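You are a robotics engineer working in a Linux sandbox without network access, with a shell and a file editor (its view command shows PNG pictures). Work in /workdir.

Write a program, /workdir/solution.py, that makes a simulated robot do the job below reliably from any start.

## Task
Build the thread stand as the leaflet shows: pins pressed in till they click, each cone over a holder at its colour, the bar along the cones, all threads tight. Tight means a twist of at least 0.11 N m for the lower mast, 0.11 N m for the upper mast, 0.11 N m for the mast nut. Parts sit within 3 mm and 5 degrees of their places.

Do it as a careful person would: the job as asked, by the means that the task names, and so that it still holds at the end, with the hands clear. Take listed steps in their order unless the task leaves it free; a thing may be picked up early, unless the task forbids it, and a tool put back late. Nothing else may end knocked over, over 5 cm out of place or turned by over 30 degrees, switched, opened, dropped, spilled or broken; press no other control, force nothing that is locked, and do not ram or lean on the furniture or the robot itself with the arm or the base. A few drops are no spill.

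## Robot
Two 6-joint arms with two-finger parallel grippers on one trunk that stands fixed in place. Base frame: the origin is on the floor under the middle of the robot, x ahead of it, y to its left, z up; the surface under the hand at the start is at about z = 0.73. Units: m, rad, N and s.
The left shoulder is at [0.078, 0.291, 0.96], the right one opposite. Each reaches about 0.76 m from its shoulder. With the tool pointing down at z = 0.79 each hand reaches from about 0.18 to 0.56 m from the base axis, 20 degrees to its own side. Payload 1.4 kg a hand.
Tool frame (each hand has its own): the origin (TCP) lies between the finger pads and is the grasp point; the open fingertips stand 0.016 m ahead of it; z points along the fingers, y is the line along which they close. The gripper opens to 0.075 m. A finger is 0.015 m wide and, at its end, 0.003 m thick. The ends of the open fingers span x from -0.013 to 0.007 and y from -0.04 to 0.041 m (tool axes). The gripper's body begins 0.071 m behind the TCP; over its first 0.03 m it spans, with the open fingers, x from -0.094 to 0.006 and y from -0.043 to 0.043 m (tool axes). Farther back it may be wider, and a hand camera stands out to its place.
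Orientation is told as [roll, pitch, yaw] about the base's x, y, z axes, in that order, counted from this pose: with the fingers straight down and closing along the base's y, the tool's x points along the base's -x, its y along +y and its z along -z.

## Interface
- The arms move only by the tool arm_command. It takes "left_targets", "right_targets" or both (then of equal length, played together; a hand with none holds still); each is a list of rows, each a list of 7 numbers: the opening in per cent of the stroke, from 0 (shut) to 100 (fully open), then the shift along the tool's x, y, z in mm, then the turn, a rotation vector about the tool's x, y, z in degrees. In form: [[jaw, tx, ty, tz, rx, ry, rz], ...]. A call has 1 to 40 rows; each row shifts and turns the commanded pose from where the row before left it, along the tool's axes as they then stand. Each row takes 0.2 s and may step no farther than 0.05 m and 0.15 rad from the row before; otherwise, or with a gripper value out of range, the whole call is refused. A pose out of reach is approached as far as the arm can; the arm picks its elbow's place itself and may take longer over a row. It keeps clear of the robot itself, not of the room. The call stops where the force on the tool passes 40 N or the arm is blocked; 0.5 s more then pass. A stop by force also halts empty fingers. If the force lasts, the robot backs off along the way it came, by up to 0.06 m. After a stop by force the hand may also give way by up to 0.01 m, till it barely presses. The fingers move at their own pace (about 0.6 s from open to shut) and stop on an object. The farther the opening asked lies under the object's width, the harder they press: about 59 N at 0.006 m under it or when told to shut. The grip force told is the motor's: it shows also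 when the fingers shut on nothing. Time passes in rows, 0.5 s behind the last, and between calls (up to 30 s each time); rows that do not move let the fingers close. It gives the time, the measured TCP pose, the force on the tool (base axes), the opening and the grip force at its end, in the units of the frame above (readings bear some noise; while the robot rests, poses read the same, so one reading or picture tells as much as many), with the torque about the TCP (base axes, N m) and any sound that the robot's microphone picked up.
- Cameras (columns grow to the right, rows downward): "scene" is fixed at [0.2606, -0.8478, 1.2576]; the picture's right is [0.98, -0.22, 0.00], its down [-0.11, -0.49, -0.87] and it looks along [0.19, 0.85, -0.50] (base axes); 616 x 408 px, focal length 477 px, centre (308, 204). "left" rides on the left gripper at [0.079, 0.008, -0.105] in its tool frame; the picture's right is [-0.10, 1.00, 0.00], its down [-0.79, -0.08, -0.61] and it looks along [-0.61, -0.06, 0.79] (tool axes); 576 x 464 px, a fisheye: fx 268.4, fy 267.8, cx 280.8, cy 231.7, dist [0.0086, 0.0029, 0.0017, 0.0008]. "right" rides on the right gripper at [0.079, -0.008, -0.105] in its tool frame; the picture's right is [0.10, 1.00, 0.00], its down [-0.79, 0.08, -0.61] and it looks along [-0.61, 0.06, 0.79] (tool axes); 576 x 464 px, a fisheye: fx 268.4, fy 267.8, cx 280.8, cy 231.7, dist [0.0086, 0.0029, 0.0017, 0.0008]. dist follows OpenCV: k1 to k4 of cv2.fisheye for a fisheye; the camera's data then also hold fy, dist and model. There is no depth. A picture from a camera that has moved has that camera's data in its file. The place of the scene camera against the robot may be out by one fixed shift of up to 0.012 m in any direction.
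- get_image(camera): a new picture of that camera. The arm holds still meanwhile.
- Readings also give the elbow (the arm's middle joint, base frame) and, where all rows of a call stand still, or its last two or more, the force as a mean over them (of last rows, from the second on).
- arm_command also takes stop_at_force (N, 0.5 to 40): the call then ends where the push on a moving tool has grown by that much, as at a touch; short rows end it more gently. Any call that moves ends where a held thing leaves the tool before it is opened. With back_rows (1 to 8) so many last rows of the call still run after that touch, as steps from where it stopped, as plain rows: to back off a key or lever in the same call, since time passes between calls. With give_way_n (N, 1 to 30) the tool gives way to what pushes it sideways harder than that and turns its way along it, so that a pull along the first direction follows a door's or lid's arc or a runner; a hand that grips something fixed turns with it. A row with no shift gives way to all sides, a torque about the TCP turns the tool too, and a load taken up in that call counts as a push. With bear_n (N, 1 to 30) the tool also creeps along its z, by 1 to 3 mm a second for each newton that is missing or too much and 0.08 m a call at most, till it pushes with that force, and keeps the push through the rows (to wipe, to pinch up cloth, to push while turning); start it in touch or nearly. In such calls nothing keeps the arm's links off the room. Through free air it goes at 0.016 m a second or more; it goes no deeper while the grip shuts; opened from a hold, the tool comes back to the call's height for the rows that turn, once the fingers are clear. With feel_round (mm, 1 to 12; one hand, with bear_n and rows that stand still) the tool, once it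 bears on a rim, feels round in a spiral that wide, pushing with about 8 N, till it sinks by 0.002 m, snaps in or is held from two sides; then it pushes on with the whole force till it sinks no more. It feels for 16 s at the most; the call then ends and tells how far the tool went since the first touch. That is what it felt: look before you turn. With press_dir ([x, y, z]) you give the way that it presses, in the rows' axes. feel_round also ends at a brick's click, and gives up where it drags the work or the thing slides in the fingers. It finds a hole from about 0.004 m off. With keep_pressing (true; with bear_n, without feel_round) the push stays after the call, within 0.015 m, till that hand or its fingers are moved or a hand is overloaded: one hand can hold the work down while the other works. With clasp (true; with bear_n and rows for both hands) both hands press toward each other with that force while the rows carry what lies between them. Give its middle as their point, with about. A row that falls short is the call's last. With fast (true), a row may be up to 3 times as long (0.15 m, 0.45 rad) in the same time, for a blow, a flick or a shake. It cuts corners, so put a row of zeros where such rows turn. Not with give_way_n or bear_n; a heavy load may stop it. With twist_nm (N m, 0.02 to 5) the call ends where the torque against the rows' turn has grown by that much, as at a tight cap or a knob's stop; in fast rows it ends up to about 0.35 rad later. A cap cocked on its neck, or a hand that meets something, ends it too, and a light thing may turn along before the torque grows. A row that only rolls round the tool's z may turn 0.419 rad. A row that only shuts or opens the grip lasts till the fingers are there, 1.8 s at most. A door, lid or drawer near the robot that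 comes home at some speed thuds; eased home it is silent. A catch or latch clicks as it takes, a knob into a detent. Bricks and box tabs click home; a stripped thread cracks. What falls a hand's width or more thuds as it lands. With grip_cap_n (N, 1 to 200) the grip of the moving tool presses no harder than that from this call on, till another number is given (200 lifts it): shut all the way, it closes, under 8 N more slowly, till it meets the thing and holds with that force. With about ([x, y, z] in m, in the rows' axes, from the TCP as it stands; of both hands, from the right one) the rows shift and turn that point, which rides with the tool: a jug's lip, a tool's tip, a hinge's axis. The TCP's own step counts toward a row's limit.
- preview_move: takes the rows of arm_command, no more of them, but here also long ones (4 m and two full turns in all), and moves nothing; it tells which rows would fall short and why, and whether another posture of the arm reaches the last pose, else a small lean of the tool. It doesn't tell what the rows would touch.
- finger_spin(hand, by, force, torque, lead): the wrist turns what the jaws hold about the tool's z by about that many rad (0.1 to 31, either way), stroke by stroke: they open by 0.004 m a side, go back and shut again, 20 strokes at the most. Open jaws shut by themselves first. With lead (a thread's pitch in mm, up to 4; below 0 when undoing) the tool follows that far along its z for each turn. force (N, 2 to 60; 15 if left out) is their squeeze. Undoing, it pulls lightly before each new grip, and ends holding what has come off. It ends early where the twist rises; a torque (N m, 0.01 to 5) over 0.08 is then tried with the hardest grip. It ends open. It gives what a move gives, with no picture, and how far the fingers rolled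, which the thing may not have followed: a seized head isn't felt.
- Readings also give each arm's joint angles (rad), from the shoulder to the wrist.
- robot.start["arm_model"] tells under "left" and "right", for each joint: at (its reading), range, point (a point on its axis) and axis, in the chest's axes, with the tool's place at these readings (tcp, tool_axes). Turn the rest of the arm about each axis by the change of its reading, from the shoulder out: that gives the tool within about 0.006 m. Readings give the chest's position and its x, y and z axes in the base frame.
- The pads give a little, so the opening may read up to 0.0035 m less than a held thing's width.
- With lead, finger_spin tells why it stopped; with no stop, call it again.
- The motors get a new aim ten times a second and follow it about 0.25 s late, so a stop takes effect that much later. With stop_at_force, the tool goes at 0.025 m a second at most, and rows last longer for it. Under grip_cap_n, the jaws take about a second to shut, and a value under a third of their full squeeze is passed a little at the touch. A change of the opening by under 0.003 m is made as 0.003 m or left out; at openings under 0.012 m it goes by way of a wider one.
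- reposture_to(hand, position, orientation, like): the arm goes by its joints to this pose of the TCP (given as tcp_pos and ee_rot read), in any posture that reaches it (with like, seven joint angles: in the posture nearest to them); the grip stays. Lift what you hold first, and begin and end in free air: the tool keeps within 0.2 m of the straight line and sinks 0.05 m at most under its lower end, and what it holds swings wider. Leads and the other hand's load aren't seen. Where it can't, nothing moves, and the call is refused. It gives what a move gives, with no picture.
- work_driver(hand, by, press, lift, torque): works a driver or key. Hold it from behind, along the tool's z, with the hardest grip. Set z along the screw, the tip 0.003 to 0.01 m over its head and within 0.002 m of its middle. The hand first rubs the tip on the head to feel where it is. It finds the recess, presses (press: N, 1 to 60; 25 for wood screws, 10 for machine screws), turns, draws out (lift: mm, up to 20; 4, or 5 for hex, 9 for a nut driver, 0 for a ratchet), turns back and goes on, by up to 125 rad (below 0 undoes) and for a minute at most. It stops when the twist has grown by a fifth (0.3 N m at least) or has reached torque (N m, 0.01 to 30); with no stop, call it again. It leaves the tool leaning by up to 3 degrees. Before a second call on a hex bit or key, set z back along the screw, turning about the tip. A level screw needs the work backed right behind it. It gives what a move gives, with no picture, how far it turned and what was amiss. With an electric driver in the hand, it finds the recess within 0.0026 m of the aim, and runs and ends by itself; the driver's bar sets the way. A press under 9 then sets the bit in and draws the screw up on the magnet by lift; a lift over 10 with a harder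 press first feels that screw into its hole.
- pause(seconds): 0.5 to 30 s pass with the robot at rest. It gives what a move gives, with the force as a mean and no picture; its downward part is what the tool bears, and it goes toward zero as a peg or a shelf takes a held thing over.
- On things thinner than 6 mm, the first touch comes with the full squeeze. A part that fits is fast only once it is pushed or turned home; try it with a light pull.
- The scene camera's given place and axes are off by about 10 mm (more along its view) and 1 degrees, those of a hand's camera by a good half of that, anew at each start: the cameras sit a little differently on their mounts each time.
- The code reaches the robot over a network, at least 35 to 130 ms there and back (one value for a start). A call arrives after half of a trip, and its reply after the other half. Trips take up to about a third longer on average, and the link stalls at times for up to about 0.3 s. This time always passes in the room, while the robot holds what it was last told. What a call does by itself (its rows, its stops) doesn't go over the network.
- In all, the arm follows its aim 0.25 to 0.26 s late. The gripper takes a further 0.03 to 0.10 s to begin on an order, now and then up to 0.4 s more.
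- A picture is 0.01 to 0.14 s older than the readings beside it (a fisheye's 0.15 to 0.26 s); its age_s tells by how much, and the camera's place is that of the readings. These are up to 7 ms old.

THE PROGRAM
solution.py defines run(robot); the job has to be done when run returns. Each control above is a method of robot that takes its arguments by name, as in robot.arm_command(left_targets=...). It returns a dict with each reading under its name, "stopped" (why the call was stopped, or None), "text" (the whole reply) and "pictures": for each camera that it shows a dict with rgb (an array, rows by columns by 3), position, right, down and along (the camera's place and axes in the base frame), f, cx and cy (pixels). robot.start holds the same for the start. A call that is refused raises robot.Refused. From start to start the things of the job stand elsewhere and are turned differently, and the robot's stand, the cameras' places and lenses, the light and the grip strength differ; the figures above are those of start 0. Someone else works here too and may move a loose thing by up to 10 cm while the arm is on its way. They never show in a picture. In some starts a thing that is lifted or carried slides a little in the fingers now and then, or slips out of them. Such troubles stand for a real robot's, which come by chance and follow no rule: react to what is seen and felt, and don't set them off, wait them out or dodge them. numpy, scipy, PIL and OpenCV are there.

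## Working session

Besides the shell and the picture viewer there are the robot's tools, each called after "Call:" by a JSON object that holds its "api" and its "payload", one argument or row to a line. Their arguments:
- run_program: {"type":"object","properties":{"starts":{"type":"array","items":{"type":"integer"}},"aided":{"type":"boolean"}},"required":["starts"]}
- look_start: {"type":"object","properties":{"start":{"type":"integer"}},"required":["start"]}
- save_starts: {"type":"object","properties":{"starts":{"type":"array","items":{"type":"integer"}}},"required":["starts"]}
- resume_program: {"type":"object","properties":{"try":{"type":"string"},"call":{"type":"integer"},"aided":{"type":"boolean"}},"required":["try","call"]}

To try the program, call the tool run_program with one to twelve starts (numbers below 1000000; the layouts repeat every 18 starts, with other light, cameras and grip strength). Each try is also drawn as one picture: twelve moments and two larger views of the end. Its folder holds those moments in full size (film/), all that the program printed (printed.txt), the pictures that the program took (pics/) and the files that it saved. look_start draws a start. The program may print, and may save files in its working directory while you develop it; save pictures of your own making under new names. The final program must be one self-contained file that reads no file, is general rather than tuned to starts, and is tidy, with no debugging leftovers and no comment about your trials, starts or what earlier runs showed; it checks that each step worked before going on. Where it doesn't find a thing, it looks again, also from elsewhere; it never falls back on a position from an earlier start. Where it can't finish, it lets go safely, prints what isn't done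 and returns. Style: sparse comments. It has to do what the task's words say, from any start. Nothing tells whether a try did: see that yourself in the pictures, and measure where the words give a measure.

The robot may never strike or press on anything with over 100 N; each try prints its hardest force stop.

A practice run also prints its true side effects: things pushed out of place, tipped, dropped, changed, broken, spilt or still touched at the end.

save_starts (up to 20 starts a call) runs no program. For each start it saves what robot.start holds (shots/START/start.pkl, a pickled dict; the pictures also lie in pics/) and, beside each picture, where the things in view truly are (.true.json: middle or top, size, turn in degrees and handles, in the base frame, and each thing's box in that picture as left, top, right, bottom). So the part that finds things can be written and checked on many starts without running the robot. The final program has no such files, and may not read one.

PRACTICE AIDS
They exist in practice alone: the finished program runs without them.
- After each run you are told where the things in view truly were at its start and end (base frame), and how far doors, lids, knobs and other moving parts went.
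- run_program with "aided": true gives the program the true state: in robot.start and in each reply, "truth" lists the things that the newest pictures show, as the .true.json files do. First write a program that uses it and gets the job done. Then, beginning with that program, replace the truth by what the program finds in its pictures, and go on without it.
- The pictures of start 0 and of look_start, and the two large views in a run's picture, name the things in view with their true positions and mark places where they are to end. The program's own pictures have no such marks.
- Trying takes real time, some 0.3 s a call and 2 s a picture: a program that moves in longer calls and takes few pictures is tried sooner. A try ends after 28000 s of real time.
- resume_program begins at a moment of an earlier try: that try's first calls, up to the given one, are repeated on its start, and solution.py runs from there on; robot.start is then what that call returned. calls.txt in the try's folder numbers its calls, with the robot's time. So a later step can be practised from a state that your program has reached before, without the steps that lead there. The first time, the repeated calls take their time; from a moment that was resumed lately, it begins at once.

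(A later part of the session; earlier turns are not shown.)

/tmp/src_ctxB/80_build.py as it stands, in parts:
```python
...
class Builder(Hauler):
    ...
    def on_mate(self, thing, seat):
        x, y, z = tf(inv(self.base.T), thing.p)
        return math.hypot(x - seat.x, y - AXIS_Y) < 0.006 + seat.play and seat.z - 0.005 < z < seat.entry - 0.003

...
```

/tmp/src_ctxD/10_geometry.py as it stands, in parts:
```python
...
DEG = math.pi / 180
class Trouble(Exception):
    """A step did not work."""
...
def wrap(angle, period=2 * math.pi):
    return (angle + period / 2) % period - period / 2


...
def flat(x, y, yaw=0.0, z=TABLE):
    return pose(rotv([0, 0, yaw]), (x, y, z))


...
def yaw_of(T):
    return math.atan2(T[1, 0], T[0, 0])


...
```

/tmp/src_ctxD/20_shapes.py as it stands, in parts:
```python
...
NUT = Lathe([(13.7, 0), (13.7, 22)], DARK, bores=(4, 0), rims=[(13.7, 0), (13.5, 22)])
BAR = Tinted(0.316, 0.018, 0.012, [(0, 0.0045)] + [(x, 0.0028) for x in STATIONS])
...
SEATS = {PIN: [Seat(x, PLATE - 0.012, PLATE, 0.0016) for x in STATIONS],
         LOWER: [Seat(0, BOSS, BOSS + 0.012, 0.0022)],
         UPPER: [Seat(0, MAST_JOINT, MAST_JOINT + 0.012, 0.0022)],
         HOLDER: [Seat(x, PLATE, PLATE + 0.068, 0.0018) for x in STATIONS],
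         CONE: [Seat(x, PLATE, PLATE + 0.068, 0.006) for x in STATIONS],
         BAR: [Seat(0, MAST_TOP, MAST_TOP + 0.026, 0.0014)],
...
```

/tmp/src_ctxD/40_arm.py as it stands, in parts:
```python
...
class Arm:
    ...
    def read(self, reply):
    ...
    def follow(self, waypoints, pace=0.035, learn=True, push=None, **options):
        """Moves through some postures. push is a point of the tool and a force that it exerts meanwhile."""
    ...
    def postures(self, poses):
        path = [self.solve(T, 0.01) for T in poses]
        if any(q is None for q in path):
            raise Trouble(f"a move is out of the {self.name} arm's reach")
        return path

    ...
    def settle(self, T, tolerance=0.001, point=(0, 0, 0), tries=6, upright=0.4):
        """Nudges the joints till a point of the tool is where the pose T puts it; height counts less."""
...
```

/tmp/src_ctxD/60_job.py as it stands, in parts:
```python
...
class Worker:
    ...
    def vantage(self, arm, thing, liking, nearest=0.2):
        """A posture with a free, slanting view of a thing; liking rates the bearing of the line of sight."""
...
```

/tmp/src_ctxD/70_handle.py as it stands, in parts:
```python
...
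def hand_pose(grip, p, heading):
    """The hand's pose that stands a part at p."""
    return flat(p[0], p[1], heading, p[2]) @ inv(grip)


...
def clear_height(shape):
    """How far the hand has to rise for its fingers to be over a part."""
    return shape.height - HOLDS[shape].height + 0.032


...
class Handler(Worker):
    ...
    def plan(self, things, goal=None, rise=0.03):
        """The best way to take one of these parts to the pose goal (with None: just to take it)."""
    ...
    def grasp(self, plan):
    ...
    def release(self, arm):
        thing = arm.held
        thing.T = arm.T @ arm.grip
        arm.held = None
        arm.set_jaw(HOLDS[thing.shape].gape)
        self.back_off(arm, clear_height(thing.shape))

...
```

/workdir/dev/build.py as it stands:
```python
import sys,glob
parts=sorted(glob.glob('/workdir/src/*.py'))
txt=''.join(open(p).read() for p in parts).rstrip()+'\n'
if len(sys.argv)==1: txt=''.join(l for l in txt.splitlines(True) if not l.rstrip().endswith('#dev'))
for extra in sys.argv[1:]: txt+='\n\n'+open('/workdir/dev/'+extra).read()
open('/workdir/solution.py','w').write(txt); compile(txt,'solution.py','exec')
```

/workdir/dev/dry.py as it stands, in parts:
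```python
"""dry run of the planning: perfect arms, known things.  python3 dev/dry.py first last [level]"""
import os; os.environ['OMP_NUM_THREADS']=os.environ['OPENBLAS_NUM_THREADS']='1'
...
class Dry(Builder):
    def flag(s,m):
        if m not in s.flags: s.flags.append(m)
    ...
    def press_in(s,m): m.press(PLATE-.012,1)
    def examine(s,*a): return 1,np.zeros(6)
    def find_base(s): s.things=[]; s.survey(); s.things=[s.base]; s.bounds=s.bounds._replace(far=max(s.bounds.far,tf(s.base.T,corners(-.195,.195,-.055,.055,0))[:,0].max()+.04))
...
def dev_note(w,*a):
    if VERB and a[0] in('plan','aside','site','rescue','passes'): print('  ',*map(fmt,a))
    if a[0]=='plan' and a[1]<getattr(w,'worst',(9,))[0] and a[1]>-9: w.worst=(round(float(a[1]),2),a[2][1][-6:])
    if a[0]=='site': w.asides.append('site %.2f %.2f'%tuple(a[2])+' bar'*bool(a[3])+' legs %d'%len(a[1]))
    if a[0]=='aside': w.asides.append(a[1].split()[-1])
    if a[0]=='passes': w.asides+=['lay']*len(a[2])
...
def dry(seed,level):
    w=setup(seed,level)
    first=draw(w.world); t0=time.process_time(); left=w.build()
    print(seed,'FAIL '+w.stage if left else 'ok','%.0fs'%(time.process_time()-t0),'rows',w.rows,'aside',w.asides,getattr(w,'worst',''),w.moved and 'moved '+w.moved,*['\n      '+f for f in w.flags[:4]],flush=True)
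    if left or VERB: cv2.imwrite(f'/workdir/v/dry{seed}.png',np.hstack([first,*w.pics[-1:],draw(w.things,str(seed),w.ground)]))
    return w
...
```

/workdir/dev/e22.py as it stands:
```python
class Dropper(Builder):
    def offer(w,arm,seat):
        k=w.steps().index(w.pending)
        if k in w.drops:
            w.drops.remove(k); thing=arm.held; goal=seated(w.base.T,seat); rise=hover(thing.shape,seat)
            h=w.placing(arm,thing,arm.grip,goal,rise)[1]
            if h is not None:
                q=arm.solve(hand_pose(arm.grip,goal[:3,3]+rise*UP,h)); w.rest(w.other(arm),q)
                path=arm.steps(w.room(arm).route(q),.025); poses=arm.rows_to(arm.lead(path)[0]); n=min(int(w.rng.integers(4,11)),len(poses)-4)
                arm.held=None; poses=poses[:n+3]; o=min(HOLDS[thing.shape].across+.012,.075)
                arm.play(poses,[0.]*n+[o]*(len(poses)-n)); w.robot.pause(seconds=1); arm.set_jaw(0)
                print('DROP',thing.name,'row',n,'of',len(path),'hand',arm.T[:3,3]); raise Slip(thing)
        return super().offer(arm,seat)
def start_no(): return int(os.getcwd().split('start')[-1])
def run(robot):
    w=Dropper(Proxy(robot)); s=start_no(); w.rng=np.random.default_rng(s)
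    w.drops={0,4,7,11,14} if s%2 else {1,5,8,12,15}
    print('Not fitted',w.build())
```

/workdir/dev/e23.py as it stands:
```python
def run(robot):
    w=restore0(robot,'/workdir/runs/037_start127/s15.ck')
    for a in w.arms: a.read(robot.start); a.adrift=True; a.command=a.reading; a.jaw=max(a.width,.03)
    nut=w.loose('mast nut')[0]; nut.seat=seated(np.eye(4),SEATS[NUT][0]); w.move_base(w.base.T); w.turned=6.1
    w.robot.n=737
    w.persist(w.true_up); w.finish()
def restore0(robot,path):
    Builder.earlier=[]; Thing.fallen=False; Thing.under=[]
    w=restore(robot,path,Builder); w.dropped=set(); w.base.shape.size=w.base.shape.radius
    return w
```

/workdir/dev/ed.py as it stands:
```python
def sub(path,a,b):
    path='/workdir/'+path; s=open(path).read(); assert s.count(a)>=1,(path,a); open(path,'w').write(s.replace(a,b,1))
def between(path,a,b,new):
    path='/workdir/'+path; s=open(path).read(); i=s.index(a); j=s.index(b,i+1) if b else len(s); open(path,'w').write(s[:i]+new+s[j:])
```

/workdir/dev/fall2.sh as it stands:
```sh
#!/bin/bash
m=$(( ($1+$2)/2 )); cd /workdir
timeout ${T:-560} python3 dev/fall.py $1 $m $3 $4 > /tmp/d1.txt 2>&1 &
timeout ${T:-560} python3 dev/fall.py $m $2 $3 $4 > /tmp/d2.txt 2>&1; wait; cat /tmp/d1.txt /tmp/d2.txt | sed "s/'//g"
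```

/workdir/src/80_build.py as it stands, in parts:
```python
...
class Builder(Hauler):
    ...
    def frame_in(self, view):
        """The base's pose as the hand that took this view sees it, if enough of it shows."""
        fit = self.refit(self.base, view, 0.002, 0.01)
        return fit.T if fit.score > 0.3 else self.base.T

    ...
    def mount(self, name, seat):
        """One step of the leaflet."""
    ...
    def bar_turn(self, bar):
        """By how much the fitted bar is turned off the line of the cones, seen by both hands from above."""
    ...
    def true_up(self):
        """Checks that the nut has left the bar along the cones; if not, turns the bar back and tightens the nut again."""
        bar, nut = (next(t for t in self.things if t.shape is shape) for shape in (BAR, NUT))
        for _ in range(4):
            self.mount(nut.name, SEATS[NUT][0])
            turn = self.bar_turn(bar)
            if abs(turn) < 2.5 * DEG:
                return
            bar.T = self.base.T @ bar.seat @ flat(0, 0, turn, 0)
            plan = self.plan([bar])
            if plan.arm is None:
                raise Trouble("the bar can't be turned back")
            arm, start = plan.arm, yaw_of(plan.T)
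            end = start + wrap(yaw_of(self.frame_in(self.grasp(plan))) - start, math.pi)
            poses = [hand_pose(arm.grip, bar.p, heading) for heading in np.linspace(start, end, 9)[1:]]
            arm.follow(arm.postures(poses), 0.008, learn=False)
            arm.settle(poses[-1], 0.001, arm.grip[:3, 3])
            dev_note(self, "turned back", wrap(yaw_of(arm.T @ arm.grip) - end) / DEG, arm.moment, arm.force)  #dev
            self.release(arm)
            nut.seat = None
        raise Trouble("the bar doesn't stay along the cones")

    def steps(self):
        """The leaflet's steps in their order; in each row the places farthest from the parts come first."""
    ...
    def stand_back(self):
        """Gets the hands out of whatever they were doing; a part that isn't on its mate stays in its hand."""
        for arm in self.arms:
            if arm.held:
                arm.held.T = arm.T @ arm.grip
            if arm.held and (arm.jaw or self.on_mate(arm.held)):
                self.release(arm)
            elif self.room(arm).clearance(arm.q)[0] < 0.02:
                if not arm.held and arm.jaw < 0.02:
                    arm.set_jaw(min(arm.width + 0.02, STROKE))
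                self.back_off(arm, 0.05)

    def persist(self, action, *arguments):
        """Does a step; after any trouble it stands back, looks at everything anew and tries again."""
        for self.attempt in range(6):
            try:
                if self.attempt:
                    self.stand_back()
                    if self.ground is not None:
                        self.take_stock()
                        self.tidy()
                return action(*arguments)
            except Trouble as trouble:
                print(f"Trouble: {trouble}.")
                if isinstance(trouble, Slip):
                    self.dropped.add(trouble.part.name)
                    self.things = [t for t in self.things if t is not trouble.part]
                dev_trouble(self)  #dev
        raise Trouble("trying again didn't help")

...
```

View /workdir/runs/041_start127/film.png

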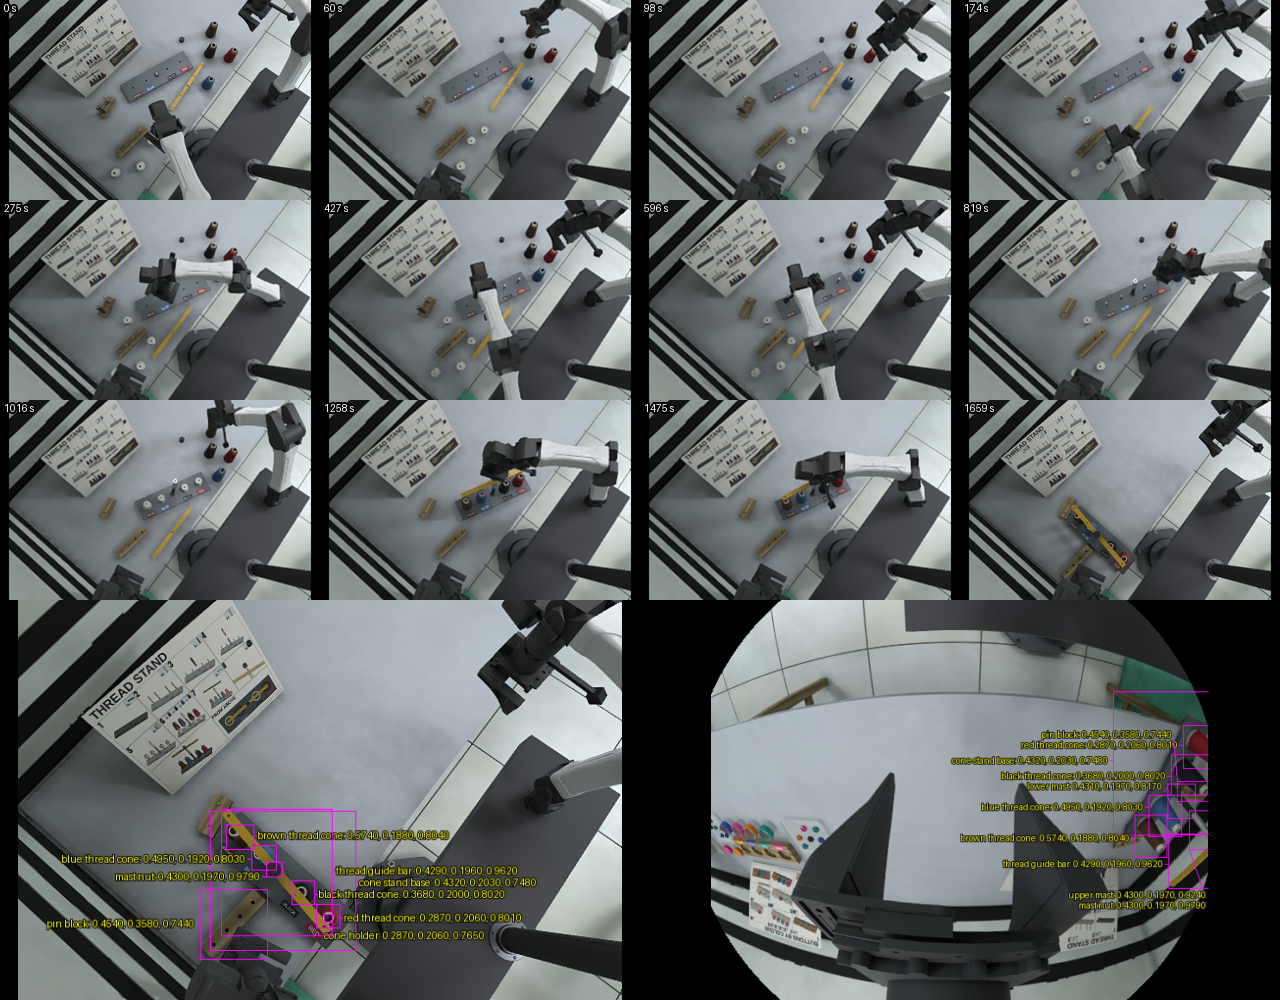

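```bash
cd /workdir && cat > /tmp/e.py <<'EOF'
exec(open('/workdir/dev/ed.py').read())
sub('src/80_build.py','''            if arm.held and (arm.jaw or self.on_mate(arm.held)):''','''            if arm.held and (arm.jaw or arm.held.seat is not None or self.on_mate(arm.held)):''')
sub('src/80_build.py','''                if isinstance(trouble, Slip):''','''                if isinstance(trouble, Slip) and trouble.part.seat is None:''')
sub('src/80_build.py','''            plan = self.plan([bar])
            if plan.arm is None:''','''            plan = self.plan([bar], self.base.T @ bar.seat, clear_height(BAR))
            if plan.arm is None:''')
sub('src/80_build.py','''        bar, nut = (next(t for t in self.things if t.shape is shape) for shape in (BAR, NUT))
        for _ in range(4):
            self.mount(nut.name, SEATS[NUT][0])
            turn''','''        for _ in range(4):
            self.mount("mast nut", SEATS[NUT][0])
            bar, nut = ([t for t in self.things if t.shape is shape][0] for shape in (BAR, NUT))
            turn''')
EOF
python3 /tmp/e.py
python3 dev/build.py aid.py e23.py
```

```text
(no output)
```

Call:
{"api": "resume_program", "payload": {
  "try": "037_start127",
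  "call": 737,
  "aided": true
}}

```text
start 127: the program crashed; ended at 1770 s after 133 calls; force stops 0; side effects: none; picture: runs/042_start127/film.png
truly, at the start (base frame, m): cone stand base middle [0.573, -0.108, 0.749], turned -111.0 degrees; cone holder middle [0.427, 0.403, 0.748], turned -145.0 degrees; brown thread cone middle [0.496, -0.491, 0.785], turned 34.0 degrees; cone holder middle [0.352, 0.305, 0.748], turned 179.0 degrees; blue thread cone middle [0.336, -0.23, 0.785], turned -135.0 degrees; cone holder middle [0.386, 0.181, 0.748], turned -84.0 degrees; black thread cone middle [0.43, -0.385, 0.785], turned 168.0 degrees; cone holder middle [0.366, 0.099, 0.748], turned 7.0 degrees; red thread cone middle [0.331, -0.43, 0.785], turned -6.0 degrees; thread guide bar middle [0.415, -0.163, 0.736], turned -87.0 degrees; spool pin middle [0.465, 0.307, 0.776], turned -5.0 degrees; spool pin middle [0.461, 0.263, 0.776], turned -5.0 degrees; spool pin middle [0.457, 0.219, 0.776], turned -5.0 degrees; spool pin middle [0.453, 0.175, 0.776], turned -5.0 degrees; lower mast middle [0.667, 0.216, 0.807], turned 14.0 degrees; upper mast middle [0.681, 0.157, 0.804], turned 14.0 degrees
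truly, at the end (base frame, m): cone stand base middle [0.442, -0.073, 0.749], turned -117.0 degrees; brown thread cone middle [0.514, 0.053, 0.804], turned 110.0 degrees; blue thread cone middle [0.477, -0.02, 0.804], turned -180.0 degrees; black thread cone middle [0.418, -0.133, 0.804], turned -142.0 degrees; red thread cone middle [0.384, -0.205, 0.804], turned 36.0 degrees; thread guide bar middle [0.447, -0.076, 0.963], turned -75.0 degrees; lower mast middle [0.448, -0.076, 0.818], turned -22.0 degrees; upper mast middle [0.448, -0.076, 0.925], turned -17.0 degrees; mast nut middle [0.448, -0.076, 0.98], turned -131.0 degrees; pin block middle [0.455, 0.242, 0.744], turned -97.0 degrees
Trouble: the bar can't be turned back.
Trouble: the bar can't be turned back.
Trouble: the bar can't be turned back.
Trouble: the bar can't be turned back.
Trouble: the bar can't be turned back.
Trouble: the bar can't be turned back.
Traceback (most recent call last):
  File "solution.py", line 2788, in run
    w.persist(w.true_up); w.finish()
    ~~~~~~~~~^^^^^^^^^^^
  File "solution.py", line 2590, in persist
    raise Trouble("trying again didn't help")
<run_path>.Trouble: trying again didn't help
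```

```bash
cd /workdir && cat runs/042_start127/out.txt | cut -c1-250
```

```text
  #744 bar thread guide bar [ 0.11 -2.05 -0.56 -0.01 -0.09 41.28] score 0.86 n 156 share 0.74 ([0.447, -0.076], 0.957, -75.0, 0)
  #744 bar thread guide bar [ 1.16 -3.32 -0.85 -0.12 -0.04 41.28] score 0.83 n 189 share 0.90 ([0.447, -0.076], 0.957, -75.0, 0)
  #744 bar turn [(np.float64(0.86), 41.3), (np.float64(0.83), 41.0)]
Trouble: the bar can't be turned back.
   at true_up:2542 < persist:2583 # 744
   truth []
checkpoint t745 call 745 real 9 cpu 4
  #763 base found 0.64 [ 1.04 -1.65  0.12 -0.03  0.02  0.04]
    pin block 0.52 [459. 242. 730.] 5;    peg board 0.42 [674. 188. 730.] 7;  #763 missing []
  #769 bar thread guide bar [-1.14 -0.77 -0.54 -0.01 -0.08 41.37] score 0.85 n 153 share 0.73 ([0.447, -0.076], 0.957, -75.0, 0)
  #769 bar thread guide bar [ 0.05 -1.39 -0.53 -0.06  0.01 41.35] score 0.84 n 190 share 0.90 ([0.447, -0.076], 0.957, -75.0, 0)
  #769 bar turn [(np.float64(0.85), 41.3), (np.float64(0.84), 41.3)]
Trouble: the bar can't be turned back.
   at true_up:2542 < persist:2583 # 769
   truth []
checkpoint t770 call 770 real 30 cpu 10
  #788 base found 0.64 [-0.21  0.13 -0.04 -0.02  0.03  0.13]
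    pin block 0.52 [459. 242. 730.] 4;    peg board 0.39 [674. 187. 730.] 7;  #788 missing []
  #794 bar thread guide bar [-0.65 -0.54 -0.55 -0.02 -0.06 41.24] score 0.88 n 151 share 0.72 ([0.447, -0.076], 0.957, -75.0, 0)
  #794 bar thread guide bar [-0.25 -1.16 -0.28 -0.01  0.04 41.29] score 0.84 n 190 share 0.90 ([0.447, -0.076], 0.957, -75.0, 0)
  #794 bar turn [(np.float64(0.88), 41.2), (np.float64(0.84), 41.3)]
Trouble: the bar can't be turned back.
   at true_up:2542 < persist:2583 # 794
   truth []
checkpoint t795 call 795 real 51 cpu 16
  #813 base found 0.65 [ 0.06  0.01 -0.03 -0.01  0.05  0.07]
    pin block 0.52 [459. 243. 730.] 5;    peg board 0.40 [673. 188. 730.] 6;  #813 missing []
  #819 bar thread guide bar [-1.12 -0.19 -0.71 -0.03 -0.02 41.18] score 0.87 n 152 share 0.72 ([0.447, -0.076], 0.957, -75.0, 0)
  #819 bar thread guide bar [ 0.36 -1.99 -0.6  -0.06  0.01 41.12] score 0.82 n 192 share 0.91 ([0.447, -0.076], 0.957, -75.0, 0)
  #819 bar turn [(np.float64(0.87), 41.2), (np.float64(0.82), 41.1)]
Trouble: the bar can't be turned back.
   at true_up:2542 < persist:2583 # 819
   truth []
checkpoint t820 call 820 real 71 cpu 23
  #838 base found 0.64 [-0.38  0.09 -0.06 -0.01  0.05 -0.05]
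    pin block 0.52 [459. 242. 730.] 5;    peg board 0.42 [674. 187. 730.] 6;  #838 missing []
  #844 bar thread guide bar [-0.76 -0.55 -0.36  0.02 -0.12 41.22] score 0.87 n 154 share 0.73 ([0.447, -0.076], 0.957, -75.0, 0)
  #844 bar thread guide bar [ 0.29 -2.13 -0.55 -0.07  0.02 41.19] score 0.83 n 190 share 0.90 ([0.447, -0.076], 0.957, -75.0, 0)
  #844 bar turn [(np.float64(0.87), 41.2), (np.float64(0.83), 41.1)]
Trouble: the bar can't be turned back.
   at true_up:2542 < persist:2583 # 844
   truth []
checkpoint t845 call 845 real 92 cpu 29
  #863 base found 0.65 [ 0.4   0.08  0.3  -0.03  0.04 -0.03]
    pin block 0.50 [459. 242. 730.] 5;    peg board 0.40 [674. 187. 730.] 7;  #863 missing []
  #869 bar thread guide bar [-0.72 -1.12 -0.5  -0.01 -0.07 41.12] score 0.87 n 155 share 0.74 ([0.447, -0.076], 0.957, -75.0, 0)
  #869 bar thread guide bar [ 0.11 -1.65 -0.63 -0.02 -0.03 41.18] score 0.84 n 190 share 0.90 ([0.447, -0.076], 0.957, -75.0, 0)
  #869 bar turn [(np.float64(0.87), 41.1), (np.float64(0.84), 41.1)]
Trouble: the bar can't be turned back.
   at true_up:2542 < persist:2583 # 869
   truth []
checkpoint t870 call 870 real 113 cpu 35
```

```bash
cd /workdir && cat > /tmp/e.py <<'EOF'
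exec(open('/workdir/dev/ed.py').read())
between('src/80_build.py','''    def true_up(self):''','''    def steps(self):''','''    def turn_back(self, bar, turn):
        """Turns the fitted bar about the mast towards its place, as far as a hand gets with it."""
        bar.T = self.base.T @ bar.seat @ flat(0, 0, turn, 0)
        for rest in np.arange(4) * turn / 4:
            plan = self.plan([bar], self.base.T @ bar.seat @ flat(0, 0, rest, 0), 0.012)
            if plan.arm:
                break
        else:
            raise Trouble("the bar can't be turned back")
        arm, start = plan.arm, yaw_of(plan.T)
        end = start + wrap(yaw_of(self.frame_in(self.grasp(plan))) + rest - start, math.pi)
        poses = [hand_pose(arm.grip, bar.p, heading) for heading in np.linspace(start, end, 9)[1:]]
        arm.follow(arm.postures(poses), 0.008, learn=False)
        arm.settle(poses[-1], 0.001, arm.grip[:3, 3])
        dev_note(self, "turned back", rest / DEG, wrap(yaw_of(arm.T @ arm.grip) - end) / DEG, arm.moment, arm.force)  #dev
        self.release(arm)

    def true_up(self):
        """Checks that the nut has left the bar along the cones; if not, turns the bar back and tightens the nut again."""
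        for _ in range(6):
            bar, nut = ([t for t in self.things if t.shape is shape][0] for shape in (BAR, NUT))
            turn = self.bar_turn(bar)
            if abs(turn) > 2.5 * DEG:
                nut.seat = None
                self.turn_back(bar, turn)
            elif nut.seat is None:
                self.mount(nut.name, SEATS[NUT][0])
            else:
                return
        raise Trouble("the bar doesn't stay along the cones")

''')
EOF
python3 /tmp/e.py; grep -n "def room_at" -A5 src/70_handle.py
```

```text
116:    def room_at(self, arm, thing, p, **hand):
117-        """The room for a hand with a part at p, without the part and what it is fitted onto."""
118-        mates = [t for t in self.things if t.seat is not None and t.shape is not CONE and norm((t.p - p)[:2]) < 0.01]
119-        room = self.room(arm, [thing, *mates], **{"alone": True, "width": HOLDS[thing.shape].gape, "load": False, **hand})
120-        return room.plus([Thing(t.name, BAR, raised(t.T, -0.01)) for t in mates if t.shape is BAR and t is not thing])
121-
```

```bash
cd /workdir && cat > /tmp/e.py <<'EOF'
exec(open('/workdir/dev/ed.py').read())
between('src/80_build.py','''    def true_up(self):''','''    def steps(self):''','''    def true_up(self):
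        """Checks that the nut has left the bar along the cones; if not, turns the bar back and tightens the nut again."""
        last = "mast nut", SEATS[NUT][0]
        for _ in range(5):
            self.mount(*last)
            bar, nut = ([t for t in self.things if t.shape is shape][0] for shape in (BAR, NUT))
            turn = self.bar_turn(bar)
            if abs(turn) < 2.5 * DEG:
                return
            self.pending, nut.seat = last, None
            self.turn_back(bar, turn)
        raise Trouble("the bar doesn't stay along the cones")

''')
EOF
python3 /tmp/e.py; python3 dev/build.py aid.py e23.py
```

```text
(no output)
```

Call:
{"api": "resume_program", "payload": {
  "try": "037_start127",
  "call": 737,
  "aided": true
}}

```text
start 127: the program ran to its end; ended at 2550 s after 576 calls; force stops 0; side effects: none; picture: runs/043_start127/film.png
truly, at the start (base frame, m): cone stand base middle [0.573, -0.108, 0.749], turned -111.0 degrees; cone holder middle [0.427, 0.403, 0.748], turned -145.0 degrees; brown thread cone middle [0.496, -0.491, 0.785], turned 34.0 degrees; cone holder middle [0.352, 0.305, 0.748], turned 179.0 degrees; blue thread cone middle [0.336, -0.23, 0.785], turned -135.0 degrees; cone holder middle [0.386, 0.181, 0.748], turned -84.0 degrees; black thread cone middle [0.43, -0.385, 0.785], turned 168.0 degrees; cone holder middle [0.366, 0.099, 0.748], turned 7.0 degrees; red thread cone middle [0.331, -0.43, 0.785], turned -6.0 degrees; thread guide bar middle [0.415, -0.163, 0.736], turned -87.0 degrees; spool pin middle [0.465, 0.307, 0.776], turned -5.0 degrees; spool pin middle [0.461, 0.263, 0.776], turned -5.0 degrees; spool pin middle [0.457, 0.219, 0.776], turned -5.0 degrees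; spool pin middle [0.453, 0.175, 0.776], turned -5.0 degrees; lower mast middle [0.667, 0.216, 0.807], turned 14.0 degrees; upper mast middle [0.681, 0.157, 0.804], turned 14.0 degrees
truly, at the end (base frame, m): cone stand base middle [0.442, -0.073, 0.749], turned -117.0 degrees; brown thread cone middle [0.514, 0.053, 0.804], turned 110.0 degrees; blue thread cone middle [0.477, -0.02, 0.804], turned -180.0 degrees; black thread cone middle [0.418, -0.133, 0.804], turned -142.0 degrees; red thread cone middle [0.384, -0.205, 0.804], turned 36.0 degrees; thread guide bar middle [0.448, -0.075, 0.963], turned -114.0 degrees; lower mast middle [0.448, -0.076, 0.818], turned -21.0 degrees; upper mast middle [0.448, -0.076, 0.925], turned -16.0 degrees; mast nut middle [0.448, -0.076, 0.98], turned -163.0 degrees; pin block middle [0.455, 0.242, 0.744], turned -97.0 degrees
Trouble: the bar doesn't stay along the cones.
Trouble: the bar doesn't stay along the cones.
Trouble: the bar doesn't stay along the cones.
```

```bash
cd /workdir && cat runs/043_start127/out.txt | cut -c1-220 | head -60
```

```text
  #744 bar thread guide bar [ 0.11 -2.05 -0.56 -0.01 -0.09 41.28] score 0.86 n 156 share 0.74 ([0.447, -0.076], 0.957, -75.0, 0)
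  #744 bar thread guide bar [ 1.16 -3.32 -0.85 -0.12 -0.04 41.28] score 0.83 n 189 share 0.90 ([0.447, -0.076], 0.957, -75.0, 0)
  #744 bar turn [(np.float64(0.86), 41.3), (np.float64(0.83), 41.0)]
  #747 sight thread guide bar [-1.95 -1.6   0.06  0.01 -0.08 -0.3 ] score 0.45 n 99 share 0.47 ([0.447, -0.076], 0.957, -75.0, 0)
  #750 gripped 16.80 56.20 [-0.23 -0.06 -0.38  0.03 -0.58  0.22]
  #757 turned back 10.29 0.56 [0.15 0.02 0.31] [ 1.1 -1.3  1.5]
  #759 plan 1.75 ('right', 'mast nut', 0.5, 0.5201060156101452)
  #762 sight mast nut [ 3.46 -0.69 -0.36 -0.01 -0.05 -0.01] score 0.57 n 53 share 0.96 ([0.448, -0.076], 0.969, -158.0, 0)
  #765 gripped 26.70 56.00 [-0.09  1.27 -0.83 -0.28  0.03 -0.22]
  #766 on thread -0.66
  #767 stroke 0.02 6.10 False [ 0.01  0.   -0.11] [-1.1  0.3 -0.3] [ 0.51  0.09 -1.65]
  #772 stroke 0.07 6.11 False [-0.08 -0.15 -0.21] [-0.9 -0.9  0.4] [2.22 0.58 0.45]
  #777 left [ 2.47 -0.54 -0.16 -0.   -0.   -0.  ] mast nut [ 1.94 -2.51 -0.25  0.01 -0.05  0.2 ] score 0.52 n 51 share 0.93 ([0.448, -0.076], 0.969, -155.0, 0)
  #784 bar thread guide bar [ 0.21 -2.04 -0.28 -0.02 -0.03 16.01] score 0.88 n 182 share 0.87 ([0.448, -0.075], 0.957, -101.0, 0)
  #784 bar thread guide bar [ 0.71 -3.05 -0.79 -0.03 -0.07 15.73] score 0.81 n 166 share 0.79 ([0.448, -0.075], 0.957, -101.0, 0)
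  #784 bar turn [(np.float64(0.88), 16.1), (np.float64(0.81), 15.5)]
  #786 sight thread guide bar [ 0.19 -1.43  0.65 -0.02  0.06  0.06] score 0.87 n 105 share 0.66 ([0.448, -0.075], 0.957, -101.0, 0)
  #789 gripped 16.80 56.40 [-0.43 -0.13 -0.98 -0.52  0.38 -0.08]
  #796 turned back 0.00 1.54 [ 0.14 -0.14  0.61] [-2.2 -2.9 -0.4]
  #798 plan 1.75 ('right', 'mast nut', 0.5, 0.5201060156101452)
  #800 sight mast nut [ 3.39 -2.28 -0.52 -0.03 -0.05  0.  ] score 0.59 n 51 share 0.93 ([0.448, -0.076], 0.969, -166.0, 0)
  #803 gripped 26.70 55.90 [0.58 0.33 0.96 0.32 0.38 0.04]
  #804 on thread -0.54
  #805 stroke 0.02 6.12 False [ 0.15 -0.08 -0.22] [-2.   0.7  0. ] [-0.4   0.15 -1.62]
  #809 stroke 0.07 6.13 False [ 0.07  0.08 -0.32] [-3.9 -0.6  0.8] [-0.43 -0.31 -0.23]
  #814 left [ 2.66 -0.72 -0.19  0.   -0.   -0.  ] mast nut [ 2.13 -2.97 -0.17 -0.01 -0.04  0.22] score 0.54 n 51 share 0.93 ([0.448, -0.076], 0.969, -162.0, 0)
  #821 bar thread guide bar [-0.24 -2.23 -0.34 -0.07 -0.05  6.72] score 0.88 n 195 share 0.93 ([0.448, -0.075], 0.957, -110.0, 0)
  #821 bar thread guide bar [ 0.77 -3.03 -0.9  -0.06 -0.06  6.66] score 0.80 n 160 share 0.76 ([0.448, -0.075], 0.957, -110.0, 0)
  #821 bar turn [(np.float64(0.88), 6.7), (np.float64(0.8), 6.4)]
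  #823 sight thread guide bar [ 0.24 -1.57  0.84 -0.03  0.06  0.11] score 0.76 n 138 share 0.66 ([0.448, -0.075], 0.957, -110.0, 0)
  #827 gripped 16.80 56.00 [ 0.53  0.55  0.56 -0.08  0.09  0.65]
  #833 turned back 0.00 1.12 [-0.03  0.11  0.47] [ 2.8 -0.3  0.6]
  #835 plan 1.75 ('right', 'mast nut', 0.5, 0.5201060156101452)
  #837 sight mast nut [ 4.05 -1.05 -0.5  -0.03 -0.05 -0.01] score 0.60 n 51 share 0.93 ([0.448, -0.076], 0.969, -166.0, 0)
  #840 gripped 26.50 55.40 [-0.43  1.4  -0.35  0.11 -0.13  0.95]
  #841 on thread -0.82
  #842 stroke 0.03 6.13 False [ 0.   -0.01 -0.19] [-0.2 -0.9 -0.5] [ 0.86  0.57 -1.85]
  #847 stroke 0.09 6.15 False [ 0.08  0.13 -0.2 ] [-1.1  0.   0.5] [-1.21 -1.2  -1.89]
  #852 left [ 2.48 -0.75 -0.17 -0.    0.   -0.  ] mast nut [ 2.6  -2.64 -0.4  -0.03 -0.08  0.14] score 0.60 n 50 share 0.91 ([0.448, -0.076], 0.969, -164.0, 0)
  #859 bar thread guide bar [-0.3  -1.77  0.18 -0.03 -0.06  4.23] score 0.89 n 196 share 0.93 ([0.448, -0.075], 0.957, -113.0, 0)
  #859 bar thread guide bar [ 0.77 -2.7  -0.83 -0.04 -0.05  3.94] score 0.80 n 157 share 0.75 ([0.448, -0.075], 0.957, -113.0, 0)
  #859 bar turn [(np.float64(0.89), 4.2), (np.float64(0.8), 3.8)]
  #861 sight thread guide bar [ 0.73 -1.54  0.77 -0.02  0.01  0.08] score 0.81 n 135 share 0.64 ([0.448, -0.075], 0.957, -113.0, 0)
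  #865 gripped 16.80 55.80 [-0.21 -0.07  1.09 -0.51  0.14  0.24]
  #867 turned back 0.00 1.28 [0.03 0.08 0.21] [ 0.3 -1.2  0. ]
  #869 plan 1.75 ('right', 'mast nut', 0.5, 0.5201060156101452)
  #871 sight mast nut [ 2.52 -1.29 -0.6  -0.03 -0.06 -0.  ] score 0.54 n 50 share 0.91 ([0.448, -0.076], 0.969, -166.0, 0)
  #874 gripped 26.70 56.10 [ 0.05  0.08 -0.47 -0.14  0.38 -0.06]
  #875 on thread -1.04
  #876 stroke 0.02 6.15 False [-0.07 -0.1  -0.19] [-0.2  1.1  0.4] [ 0.24 -0.43 -1.66]
  #881 stroke 0.09 6.17 False [ 0.11  0.11 -0.26] [-2.9 -0.2 -0.1] [0.9  1.1  0.56]
  #886 left [ 2.26 -0.65 -0.17 -0.   -0.   -0.  ] mast nut [ 2.03 -2.38 -0.13 -0.04 -0.08  0.04] score 0.50 n 50 share 0.91 ([0.448, -0.076], 0.969, -164.0, 0)
  #893 bar thread guide bar [ 0.4  -1.18  0.33 -0.02 -0.09  3.72] score 0.89 n 197 share 0.94 ([0.448, -0.075], 0.957, -113.0, 0)
  #893 bar thread guide bar [ 0.77 -3.   -0.85 -0.06 -0.06  3.51] score 0.79 n 153 share 0.73 ([0.448, -0.075], 0.957, -113.0, 0)
  #893 bar turn [(np.float64(0.89), 3.8), (np.float64(0.79), 3.3)]
  #895 sight thread guide bar [ 0.6  -1.44  0.85 -0.02  0.06  0.05] score 0.88 n 104 share 0.66 ([0.448, -0.075], 0.957, -113.0, 0)
  #898 gripped 16.80 56.40 [ 0.38 -0.34  0.21 -0.12  0.26  0.22]
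  #899 turned back 0.00 1.03 [0.13 0.21 0.32] [5.5 0.5 1.7]
Trouble: the bar doesn't stay along the cones.
   at true_up:2559 < persist:2591 # 901
```

```bash
cd /workdir && cat > /tmp/e.py <<'EOF'
exec(open('/workdir/dev/ed.py').read())
sub('src/80_build.py','''        for rest in np.arange(4) * turn / 4:''','''        spring = math.copysign(3 * DEG, turn)
        for rest in np.arange(4) * turn / 4 - spring:''')
sub('src/80_build.py','''        for _ in range(5):
            self.mount(*last)''','''        for allowed in (2.5, 2.5, 3, 3.5, 4):
            self.mount(*last)''')
sub('src/80_build.py','''            if abs(turn) < 2.5 * DEG:
                return
            self.pending''','''            if abs(turn) < allowed * DEG:
                return
            self.pending''')
sub('dev/dry.py','''    def examine(s,*a)''','''    def bar_turn(s,bar):
        if all(s.vantage(arm,bar,lambda way:0,.17) is None for arm in s.arms): s.flag('no bar view')
        return 0
    def examine(s,*a)''')
EOF
python3 /tmp/e.py; python3 dev/build.py aid.py; dev/fall2.sh 0 18 11,14,15 0
```

```text
0 11 0 ok 4s [DROP d cone, lay, cone] 
      TOUCH -6 set_jaw<pass_over<take_up<tidy<persist
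1 15 0 FAIL 31s [DROP st nut on] 
      s15: the fallen mast nut cant be taken @take_up<tidy<persist
3 11 0 ok 16s [DROP d cone, cone] 
      TOUCH -6 set_jaw<release<lay_down<take_up<tidy 
      s11: the blue thread cone cant be set upright @take_up<tidy<persist
3 15 0 FAIL 20s [DROP st nut on inv] 
      s15: the fallen mast nut cant be taken @take_up<tidy<persist
6 11 0 ok 11s [DROP d cone, lay, cone] 
      TOUCH -6 set_jaw<pass_over<take_up<tidy<persist
8 11 0 ok 4s [DROP d cone, lay, cone] 
      TOUCH -6 set_jaw<pass_over<take_up<tidy<persist
8 15 0 FAIL 37s [DROP st nut on] 
      s15: the left hand has no free way @go<visit<grasp<grasp
stage 11 ok 9/9 lays 0.4 time 8
stage 14 ok 9/9 lays 0.0 time 13
stage 15 ok 6/9 lays 0.1 time 15
9 15 0 FAIL 38s [DROP st nut on] 
      s15: the left hand has no free way @go<visit<grasp<grasp
10 15 0 FAIL 13s [DROP st nut] 
      s15: the fallen mast nut cant be taken @take_up<tidy<persist
11 11 0 ok 5s [DROP d cone, lay, cone] 
      TOUCH -6 set_jaw<pass_over<take_up<tidy<persist
11 14 0 FAIL 2s [DROP de bar on] 
      s14: the fallen thread guide bar cant be taken @take_up<tidy<persist
11 15 0 ok 11s [DROP st nut on inv, lay, lay, nut] 
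      s15: the left hand has no free way @go<visit<pass_over<take_up
14 11 0 ok 5s [DROP d cone, lay, cone] 
      TOUCH -5 set_jaw<pass_over<take_up<tidy<persist
14 15 0 FAIL 10s [DROP st nut on inv] 
      s15: the fallen mast nut cant be taken @take_up<tidy<persist
16 11 0 ok 4s [DROP d cone, lay, cone] 
      TOUCH -6 set_jaw<pass_over<take_up<tidy<persist
stage 11 ok 9/9 lays 0.4 time 7
stage 14 ok 8/9 lays 0.0 time 12
stage 15 ok 6/9 lays 0.4 time 14
```

```bash
cd /workdir && python3 dev/build.py aid.py e22.py
```

```text
(no output)
```

Call:
{"api": "run_program", "payload": {
  "starts": [152,153,154,155],
  "aided": true
}}

```text
start 152: the program ran to its end; ended at 4340 s after 2213 calls; force stops 0; side effects: none; picture: runs/044_start152/film.png
truly, at the start (base frame, m): cone stand base middle [0.575, -0.048, 0.749], turned -68.0 degrees; cone holder middle [0.317, 0.346, 0.748], turned 26.0 degrees; brown thread cone middle [0.454, -0.452, 0.785], turned 118.0 degrees; cone holder middle [0.332, 0.274, 0.748], turned -77.0 degrees; blue thread cone middle [0.336, -0.221, 0.785], turned -3.0 degrees; cone holder middle [0.337, 0.162, 0.748], turned 8.0 degrees; black thread cone middle [0.516, -0.315, 0.785], turned 175.0 degrees; cone holder middle [0.327, 0.039, 0.748], turned 86.0 degrees; red thread cone middle [0.336, -0.467, 0.785], turned -17.0 degrees; thread guide bar middle [0.418, -0.126, 0.736], turned -92.0 degrees; spool pin middle [0.415, 0.33, 0.776], turned 10.0 degrees; spool pin middle [0.423, 0.286, 0.776], turned 10.0 degrees; spool pin middle [0.43, 0.243, 0.776], turned 10.0 degrees; spool pin middle [0.438, 0.199, 0.776], turned 10.0 degrees; lower mast middle [0.628, 0.285, 0.807], turned -31.0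 degrees; upper mast middle [0.597, 0.233, 0.804], turned -31.0 degrees
truly, at the end (base frame, m): cone stand base middle [0.456, -0.051, 0.749], turned -65.0 degrees; brown thread cone middle [0.402, 0.083, 0.804], turned -172.0 degrees; blue thread cone middle [0.433, 0.012, 0.804], turned 5.0 degrees; black thread cone middle [0.49, -0.108, 0.804], turned -60.0 degrees; red thread cone middle [0.522, -0.18, 0.804], turned -7.0 degrees; thread guide bar middle [0.463, -0.048, 0.963], turned -106.0 degrees; lower mast middle [0.462, -0.048, 0.818], turned -56.0 degrees; upper mast middle [0.462, -0.048, 0.925], turned -76.0 degrees; mast nut middle [0.462, -0.048, 0.98], turned 76.0 degrees; pin block middle [0.419, 0.26, 0.744], turned -79.0 degrees; peg board middle [0.602, 0.259, 0.744], turned -120.0 degrees
Trouble: the spool pin slipped out of the fingers.
Trouble: a pin doesn't click in.
Trouble: a pin doesn't click in.
Trouble: the upper mast slipped out of the fingers.
Trouble: the upper mast slipped out of the fingers.
Trouble: the upper mast isn't in sight.
Trouble: the upper mast isn't in sight.
Trouble: the cone holder slipped out of the fingers.
Trouble: the black thread cone slipped out of the fingers.
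Trouble: the red thread cone slipped out of the fingers.
Trouble: the mast nut slipped out of the fingers.
Trouble: the mast nut slipped out of the fingers.
Trouble: the left arm was stopped on its way.
Trouble: the left hand doesn't get to the thread guide bar.
Trouble: the fingers missed the thread guide bar.
Trouble: the left hand doesn't get to the thread guide bar.
Trouble: the left hand doesn't get to the thread guide bar.
Trouble: the thread guide bar isn't where it was.
Giving up: trying again didn't help.
The hands are not at rest: the left arm was stopped on its way.
Not fitted ['thread guide bar']

start 153: the program ran to its end; ended at 1942 s after 963 calls; force stops 0; side effects: none; picture: runs/044_start153/film.png
truly, at the start (base frame, m): cone stand base middle [0.515, 0.008, 0.749], turned -95.0 degrees; cone holder middle [0.348, 0.49, 0.748], turned 90.0 degrees; brown thread cone middle [0.452, -0.461, 0.785], turned -98.0 degrees; cone holder middle [0.326, 0.332, 0.748], turned 28.0 degrees; blue thread cone middle [0.326, -0.129, 0.785], turned -168.0 degrees; cone holder middle [0.38, 0.165, 0.748], turned -77.0 degrees; black thread cone middle [0.479, -0.275, 0.785], turned 6.0 degrees; cone holder middle [0.306, 0.117, 0.748], turned 141.0 degrees; red thread cone middle [0.338, -0.376, 0.785], turned -48.0 degrees; thread guide bar middle [0.401, -0.058, 0.736], turned -85.0 degrees; spool pin middle [0.448, 0.417, 0.776], turned 2.0 degrees; spool pin middle [0.45, 0.373, 0.776], turned 2.0 degrees; spool pin middle [0.452, 0.329, 0.776], turned 2.0 degrees; spool pin middle [0.453, 0.285, 0.776], turned 2.0 degrees; lower mast middle [0.553, 0.326, 0.807], turned 27.0 degrees; upper mast middle [0.58, 0.273, 0.804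], turned 27.0 degrees
truly, at the end (base frame, m): cone stand base middle [0.44, 0.012, 0.749], turned -98.0 degrees; brown thread cone middle [0.465, 0.154, 0.804], turned -45.0 degrees; blue thread cone middle [0.456, 0.077, 0.804], turned 146.0 degrees; black thread cone middle [0.437, -0.052, 0.804], turned 65.0 degrees; red thread cone middle [0.425, -0.132, 0.804], turned -9.0 degrees; thread guide bar middle [0.39, -0.09, 0.755], turned -95.0 degrees; lower mast middle [0.447, 0.011, 0.818], turned -86.0 degrees; upper mast middle [0.447, 0.011, 0.925], turned -4.0 degrees; mast nut middle [0.323, 0.032, 0.741], turned 176.0 degrees; pin block middle [0.448, 0.351, 0.744], turned -88.0 degrees; peg board middle [0.563, 0.3, 0.744], turned -64.0 degrees
Trouble: the spool pin slipped out of the fingers.
Trouble: the lower mast slipped out of the fingers.
Trouble: the cone holder slipped out of the fingers.
Trouble: the blue thread cone slipped out of the fingers.
Trouble: the thread guide bar slipped out of the fingers.
Trouble: the thread guide bar is out of reach.
Trouble: the thread guide bar is out of reach.
Trouble: the thread guide bar is out of reach.
Trouble: the thread guide bar is out of reach.
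Trouble: the thread guide bar is out of reach.
Giving up: trying again didn't help.
Not fitted ['thread guide bar', 'mast nut']

start 154: the program ran to its end; ended at 894 s after 483 calls; force stops 0; side effects: none; picture: runs/044_start154/film.png
truly, at the start (base frame, m): cone stand base middle [0.611, -0.138, 0.749], turned -97.0 degrees; cone holder middle [0.401, 0.356, 0.748], turned 136.0 degrees; brown thread cone middle [0.428, -0.504, 0.785], turned 141.0 degrees; cone holder middle [0.319, 0.336, 0.748], turned 33.0 degrees; blue thread cone middle [0.332, -0.325, 0.785], turned -4.0 degrees; cone holder middle [0.339, 0.228, 0.748], turned -112.0 degrees; black thread cone middle [0.434, -0.318, 0.785], turned -62.0 degrees; cone holder middle [0.336, -0.027, 0.748], turned 138.0 degrees; red thread cone middle [0.331, -0.45, 0.785], turned -30.0 degrees; thread guide bar middle [0.439, -0.083, 0.736], turned -91.0 degrees; spool pin middle [0.484, 0.247, 0.776], turned -2.0 degrees; spool pin middle [0.483, 0.203, 0.776], turned -2.0 degrees; spool pin middle [0.482, 0.159, 0.776], turned -2.0 degrees; spool pin middle [0.48, 0.115, 0.776], turned -2.0 degrees; lower mast middle [0.64, 0.226, 0.807], turned 14.0 degrees; upper mast middle [0.655, 0.168, 0.804], turned 14.0 degrees
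truly, at the end (base frame, m): cone stand base middle [0.451, -0.124, 0.749], turned -88.0 degrees; cone holder middle [0.401, 0.356, 0.748], turned 136.0 degrees; brown thread cone middle [0.428, -0.504, 0.785], turned 141.0 degrees; cone holder middle [0.319, 0.336, 0.748], turned 33.0 degrees; blue thread cone middle [0.376, -0.378, 0.785], turned -13.0 degrees; cone holder middle [0.339, 0.228, 0.748], turned -112.0 degrees; black thread cone middle [0.475, -0.379, 0.785], turned -71.0 degrees; cone holder middle [0.387, 0.122, 0.748], turned 145.0 degrees; red thread cone middle [0.331, -0.45, 0.785], turned -30.0 degrees; thread guide bar middle [0.318, -0.005, 0.736], turned -90.0 degrees; spool pin middle [0.352, -0.156, 0.77], turned 63.0 degrees; spool pin middle [0.481, 0.205, 0.776], turned -4.0 degrees; spool pin middle [0.478, 0.161, 0.776], turned 0.0 degrees; spool pin middle [0.463, -0.269, 0.777], turned -40.0 degrees; lower mast middle [0.64, 0.226, 0.807], turned 14.0 degrees; upper mast middle [0.655, 0.168, 0.804], turned 14.0 degrees
Trouble: the thread guide bar has been moved.
Trouble: the spool pin slipped out of the fingers.
Trouble: a pin doesn't click in.
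Trouble: a pin doesn't click in.
Trouble: a pin doesn't click in.
Trouble: a pin doesn't click in.
Trouble: a pin doesn't click in.
Giving up: trying again didn't help.
Not fitted ['spool pin', 'spool pin', 'spool pin', 'lower mast', 'upper mast', 'cone holder', 'cone holder', 'cone holder', 'cone holder', 'brown thread cone', 'blue thread cone', 'black thread cone', 'red thread cone', 'thread guide bar', 'mast nut']

start 155: the program ran to its end; ended at 1711 s after 793 calls; force stops 0; side effects: none; picture: runs/044_start155/film.png
truly, at the start (base frame, m): cone stand base middle [0.653, -0.156, 0.749], turned 97.0 degrees; cone holder middle [0.476, 0.373, 0.748], turned 99.0 degrees; brown thread cone middle [0.587, -0.513, 0.785], turned -13.0 degrees; cone holder middle [0.371, 0.23, 0.748], turned -66.0 degrees; blue thread cone middle [0.385, -0.272, 0.785], turned -179.0 degrees; cone holder middle [0.346, 0.129, 0.748], turned -4.0 degrees; black thread cone middle [0.437, -0.36, 0.785], turned -130.0 degrees; cone holder middle [0.479, 0.043, 0.748], turned -180.0 degrees; red thread cone middle [0.426, -0.501, 0.785], turned 125.0 degrees; thread guide bar middle [0.541, -0.091, 0.736], turned -93.0 degrees; spool pin middle [0.451, 0.278, 0.776], turned 35.0 degrees; spool pin middle [0.476, 0.241, 0.776], turned 35.0 degrees; spool pin middle [0.501, 0.205, 0.776], turned 35.0 degrees; spool pin middle [0.527, 0.169, 0.776], turned 35.0 degrees; lower mast middle [0.703, 0.264, 0.807], turned 5.0 degrees; upper mast middle [0.709, 0.204, 0.804], turned 5.0 degrees
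truly, at the end (base frame, m): cone stand base middle [0.46, -0.067, 0.749], turned 93.0 degrees; cone holder middle [0.476, 0.373, 0.748], turned 99.0 degrees; brown thread cone middle [0.587, -0.513, 0.785], turned -13.0 degrees; cone holder middle [0.371, 0.23, 0.748], turned -66.0 degrees; blue thread cone middle [0.53, -0.388, 0.785], turned 165.0 degrees; cone holder middle [0.575, 0.239, 0.748], turned 55.0 degrees; black thread cone middle [0.437, -0.36, 0.785], turned -130.0 degrees; cone holder middle [0.416, 0.184, 0.748], turned -166.0 degrees; red thread cone middle [0.426, -0.501, 0.785], turned 125.0 degrees; thread guide bar middle [0.351, -0.134, 0.736], turned -89.0 degrees; spool pin middle [0.462, -0.212, 0.777], turned -8.0 degrees; spool pin middle [0.457, -0.133, 0.777], turned 1.0 degrees; spool pin middle [0.449, -0.003, 0.777], turned 14.0 degrees; lower mast middle [0.703, 0.264, 0.807], turned 5.0 degrees; upper mast middle [0.709, 0.204, 0.804], turned 5.0 degrees; mast nut middle [0.347, 0.155, 0.741], turned 68.0 degrees
Trouble: the spool pin slipped out of the fingers.
Trouble: the spool pin isn't in sight.
Trouble: the spool pin isn't in sight.
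Trouble: the spool pin isn't in sight.
Trouble: the spool pin isn't in sight.
Trouble: the spool pin isn't in sight.
Trouble: the fallen spool pin can't be taken.
Giving up: trying again didn't help.
Not fitted ['spool pin', 'lower mast', 'upper mast', 'cone holder', 'cone holder', 'cone holder', 'cone holder', 'red thread cone', 'black thread cone', 'blue thread cone', 'brown thread cone', 'thread guide bar', 'mast nut']
```

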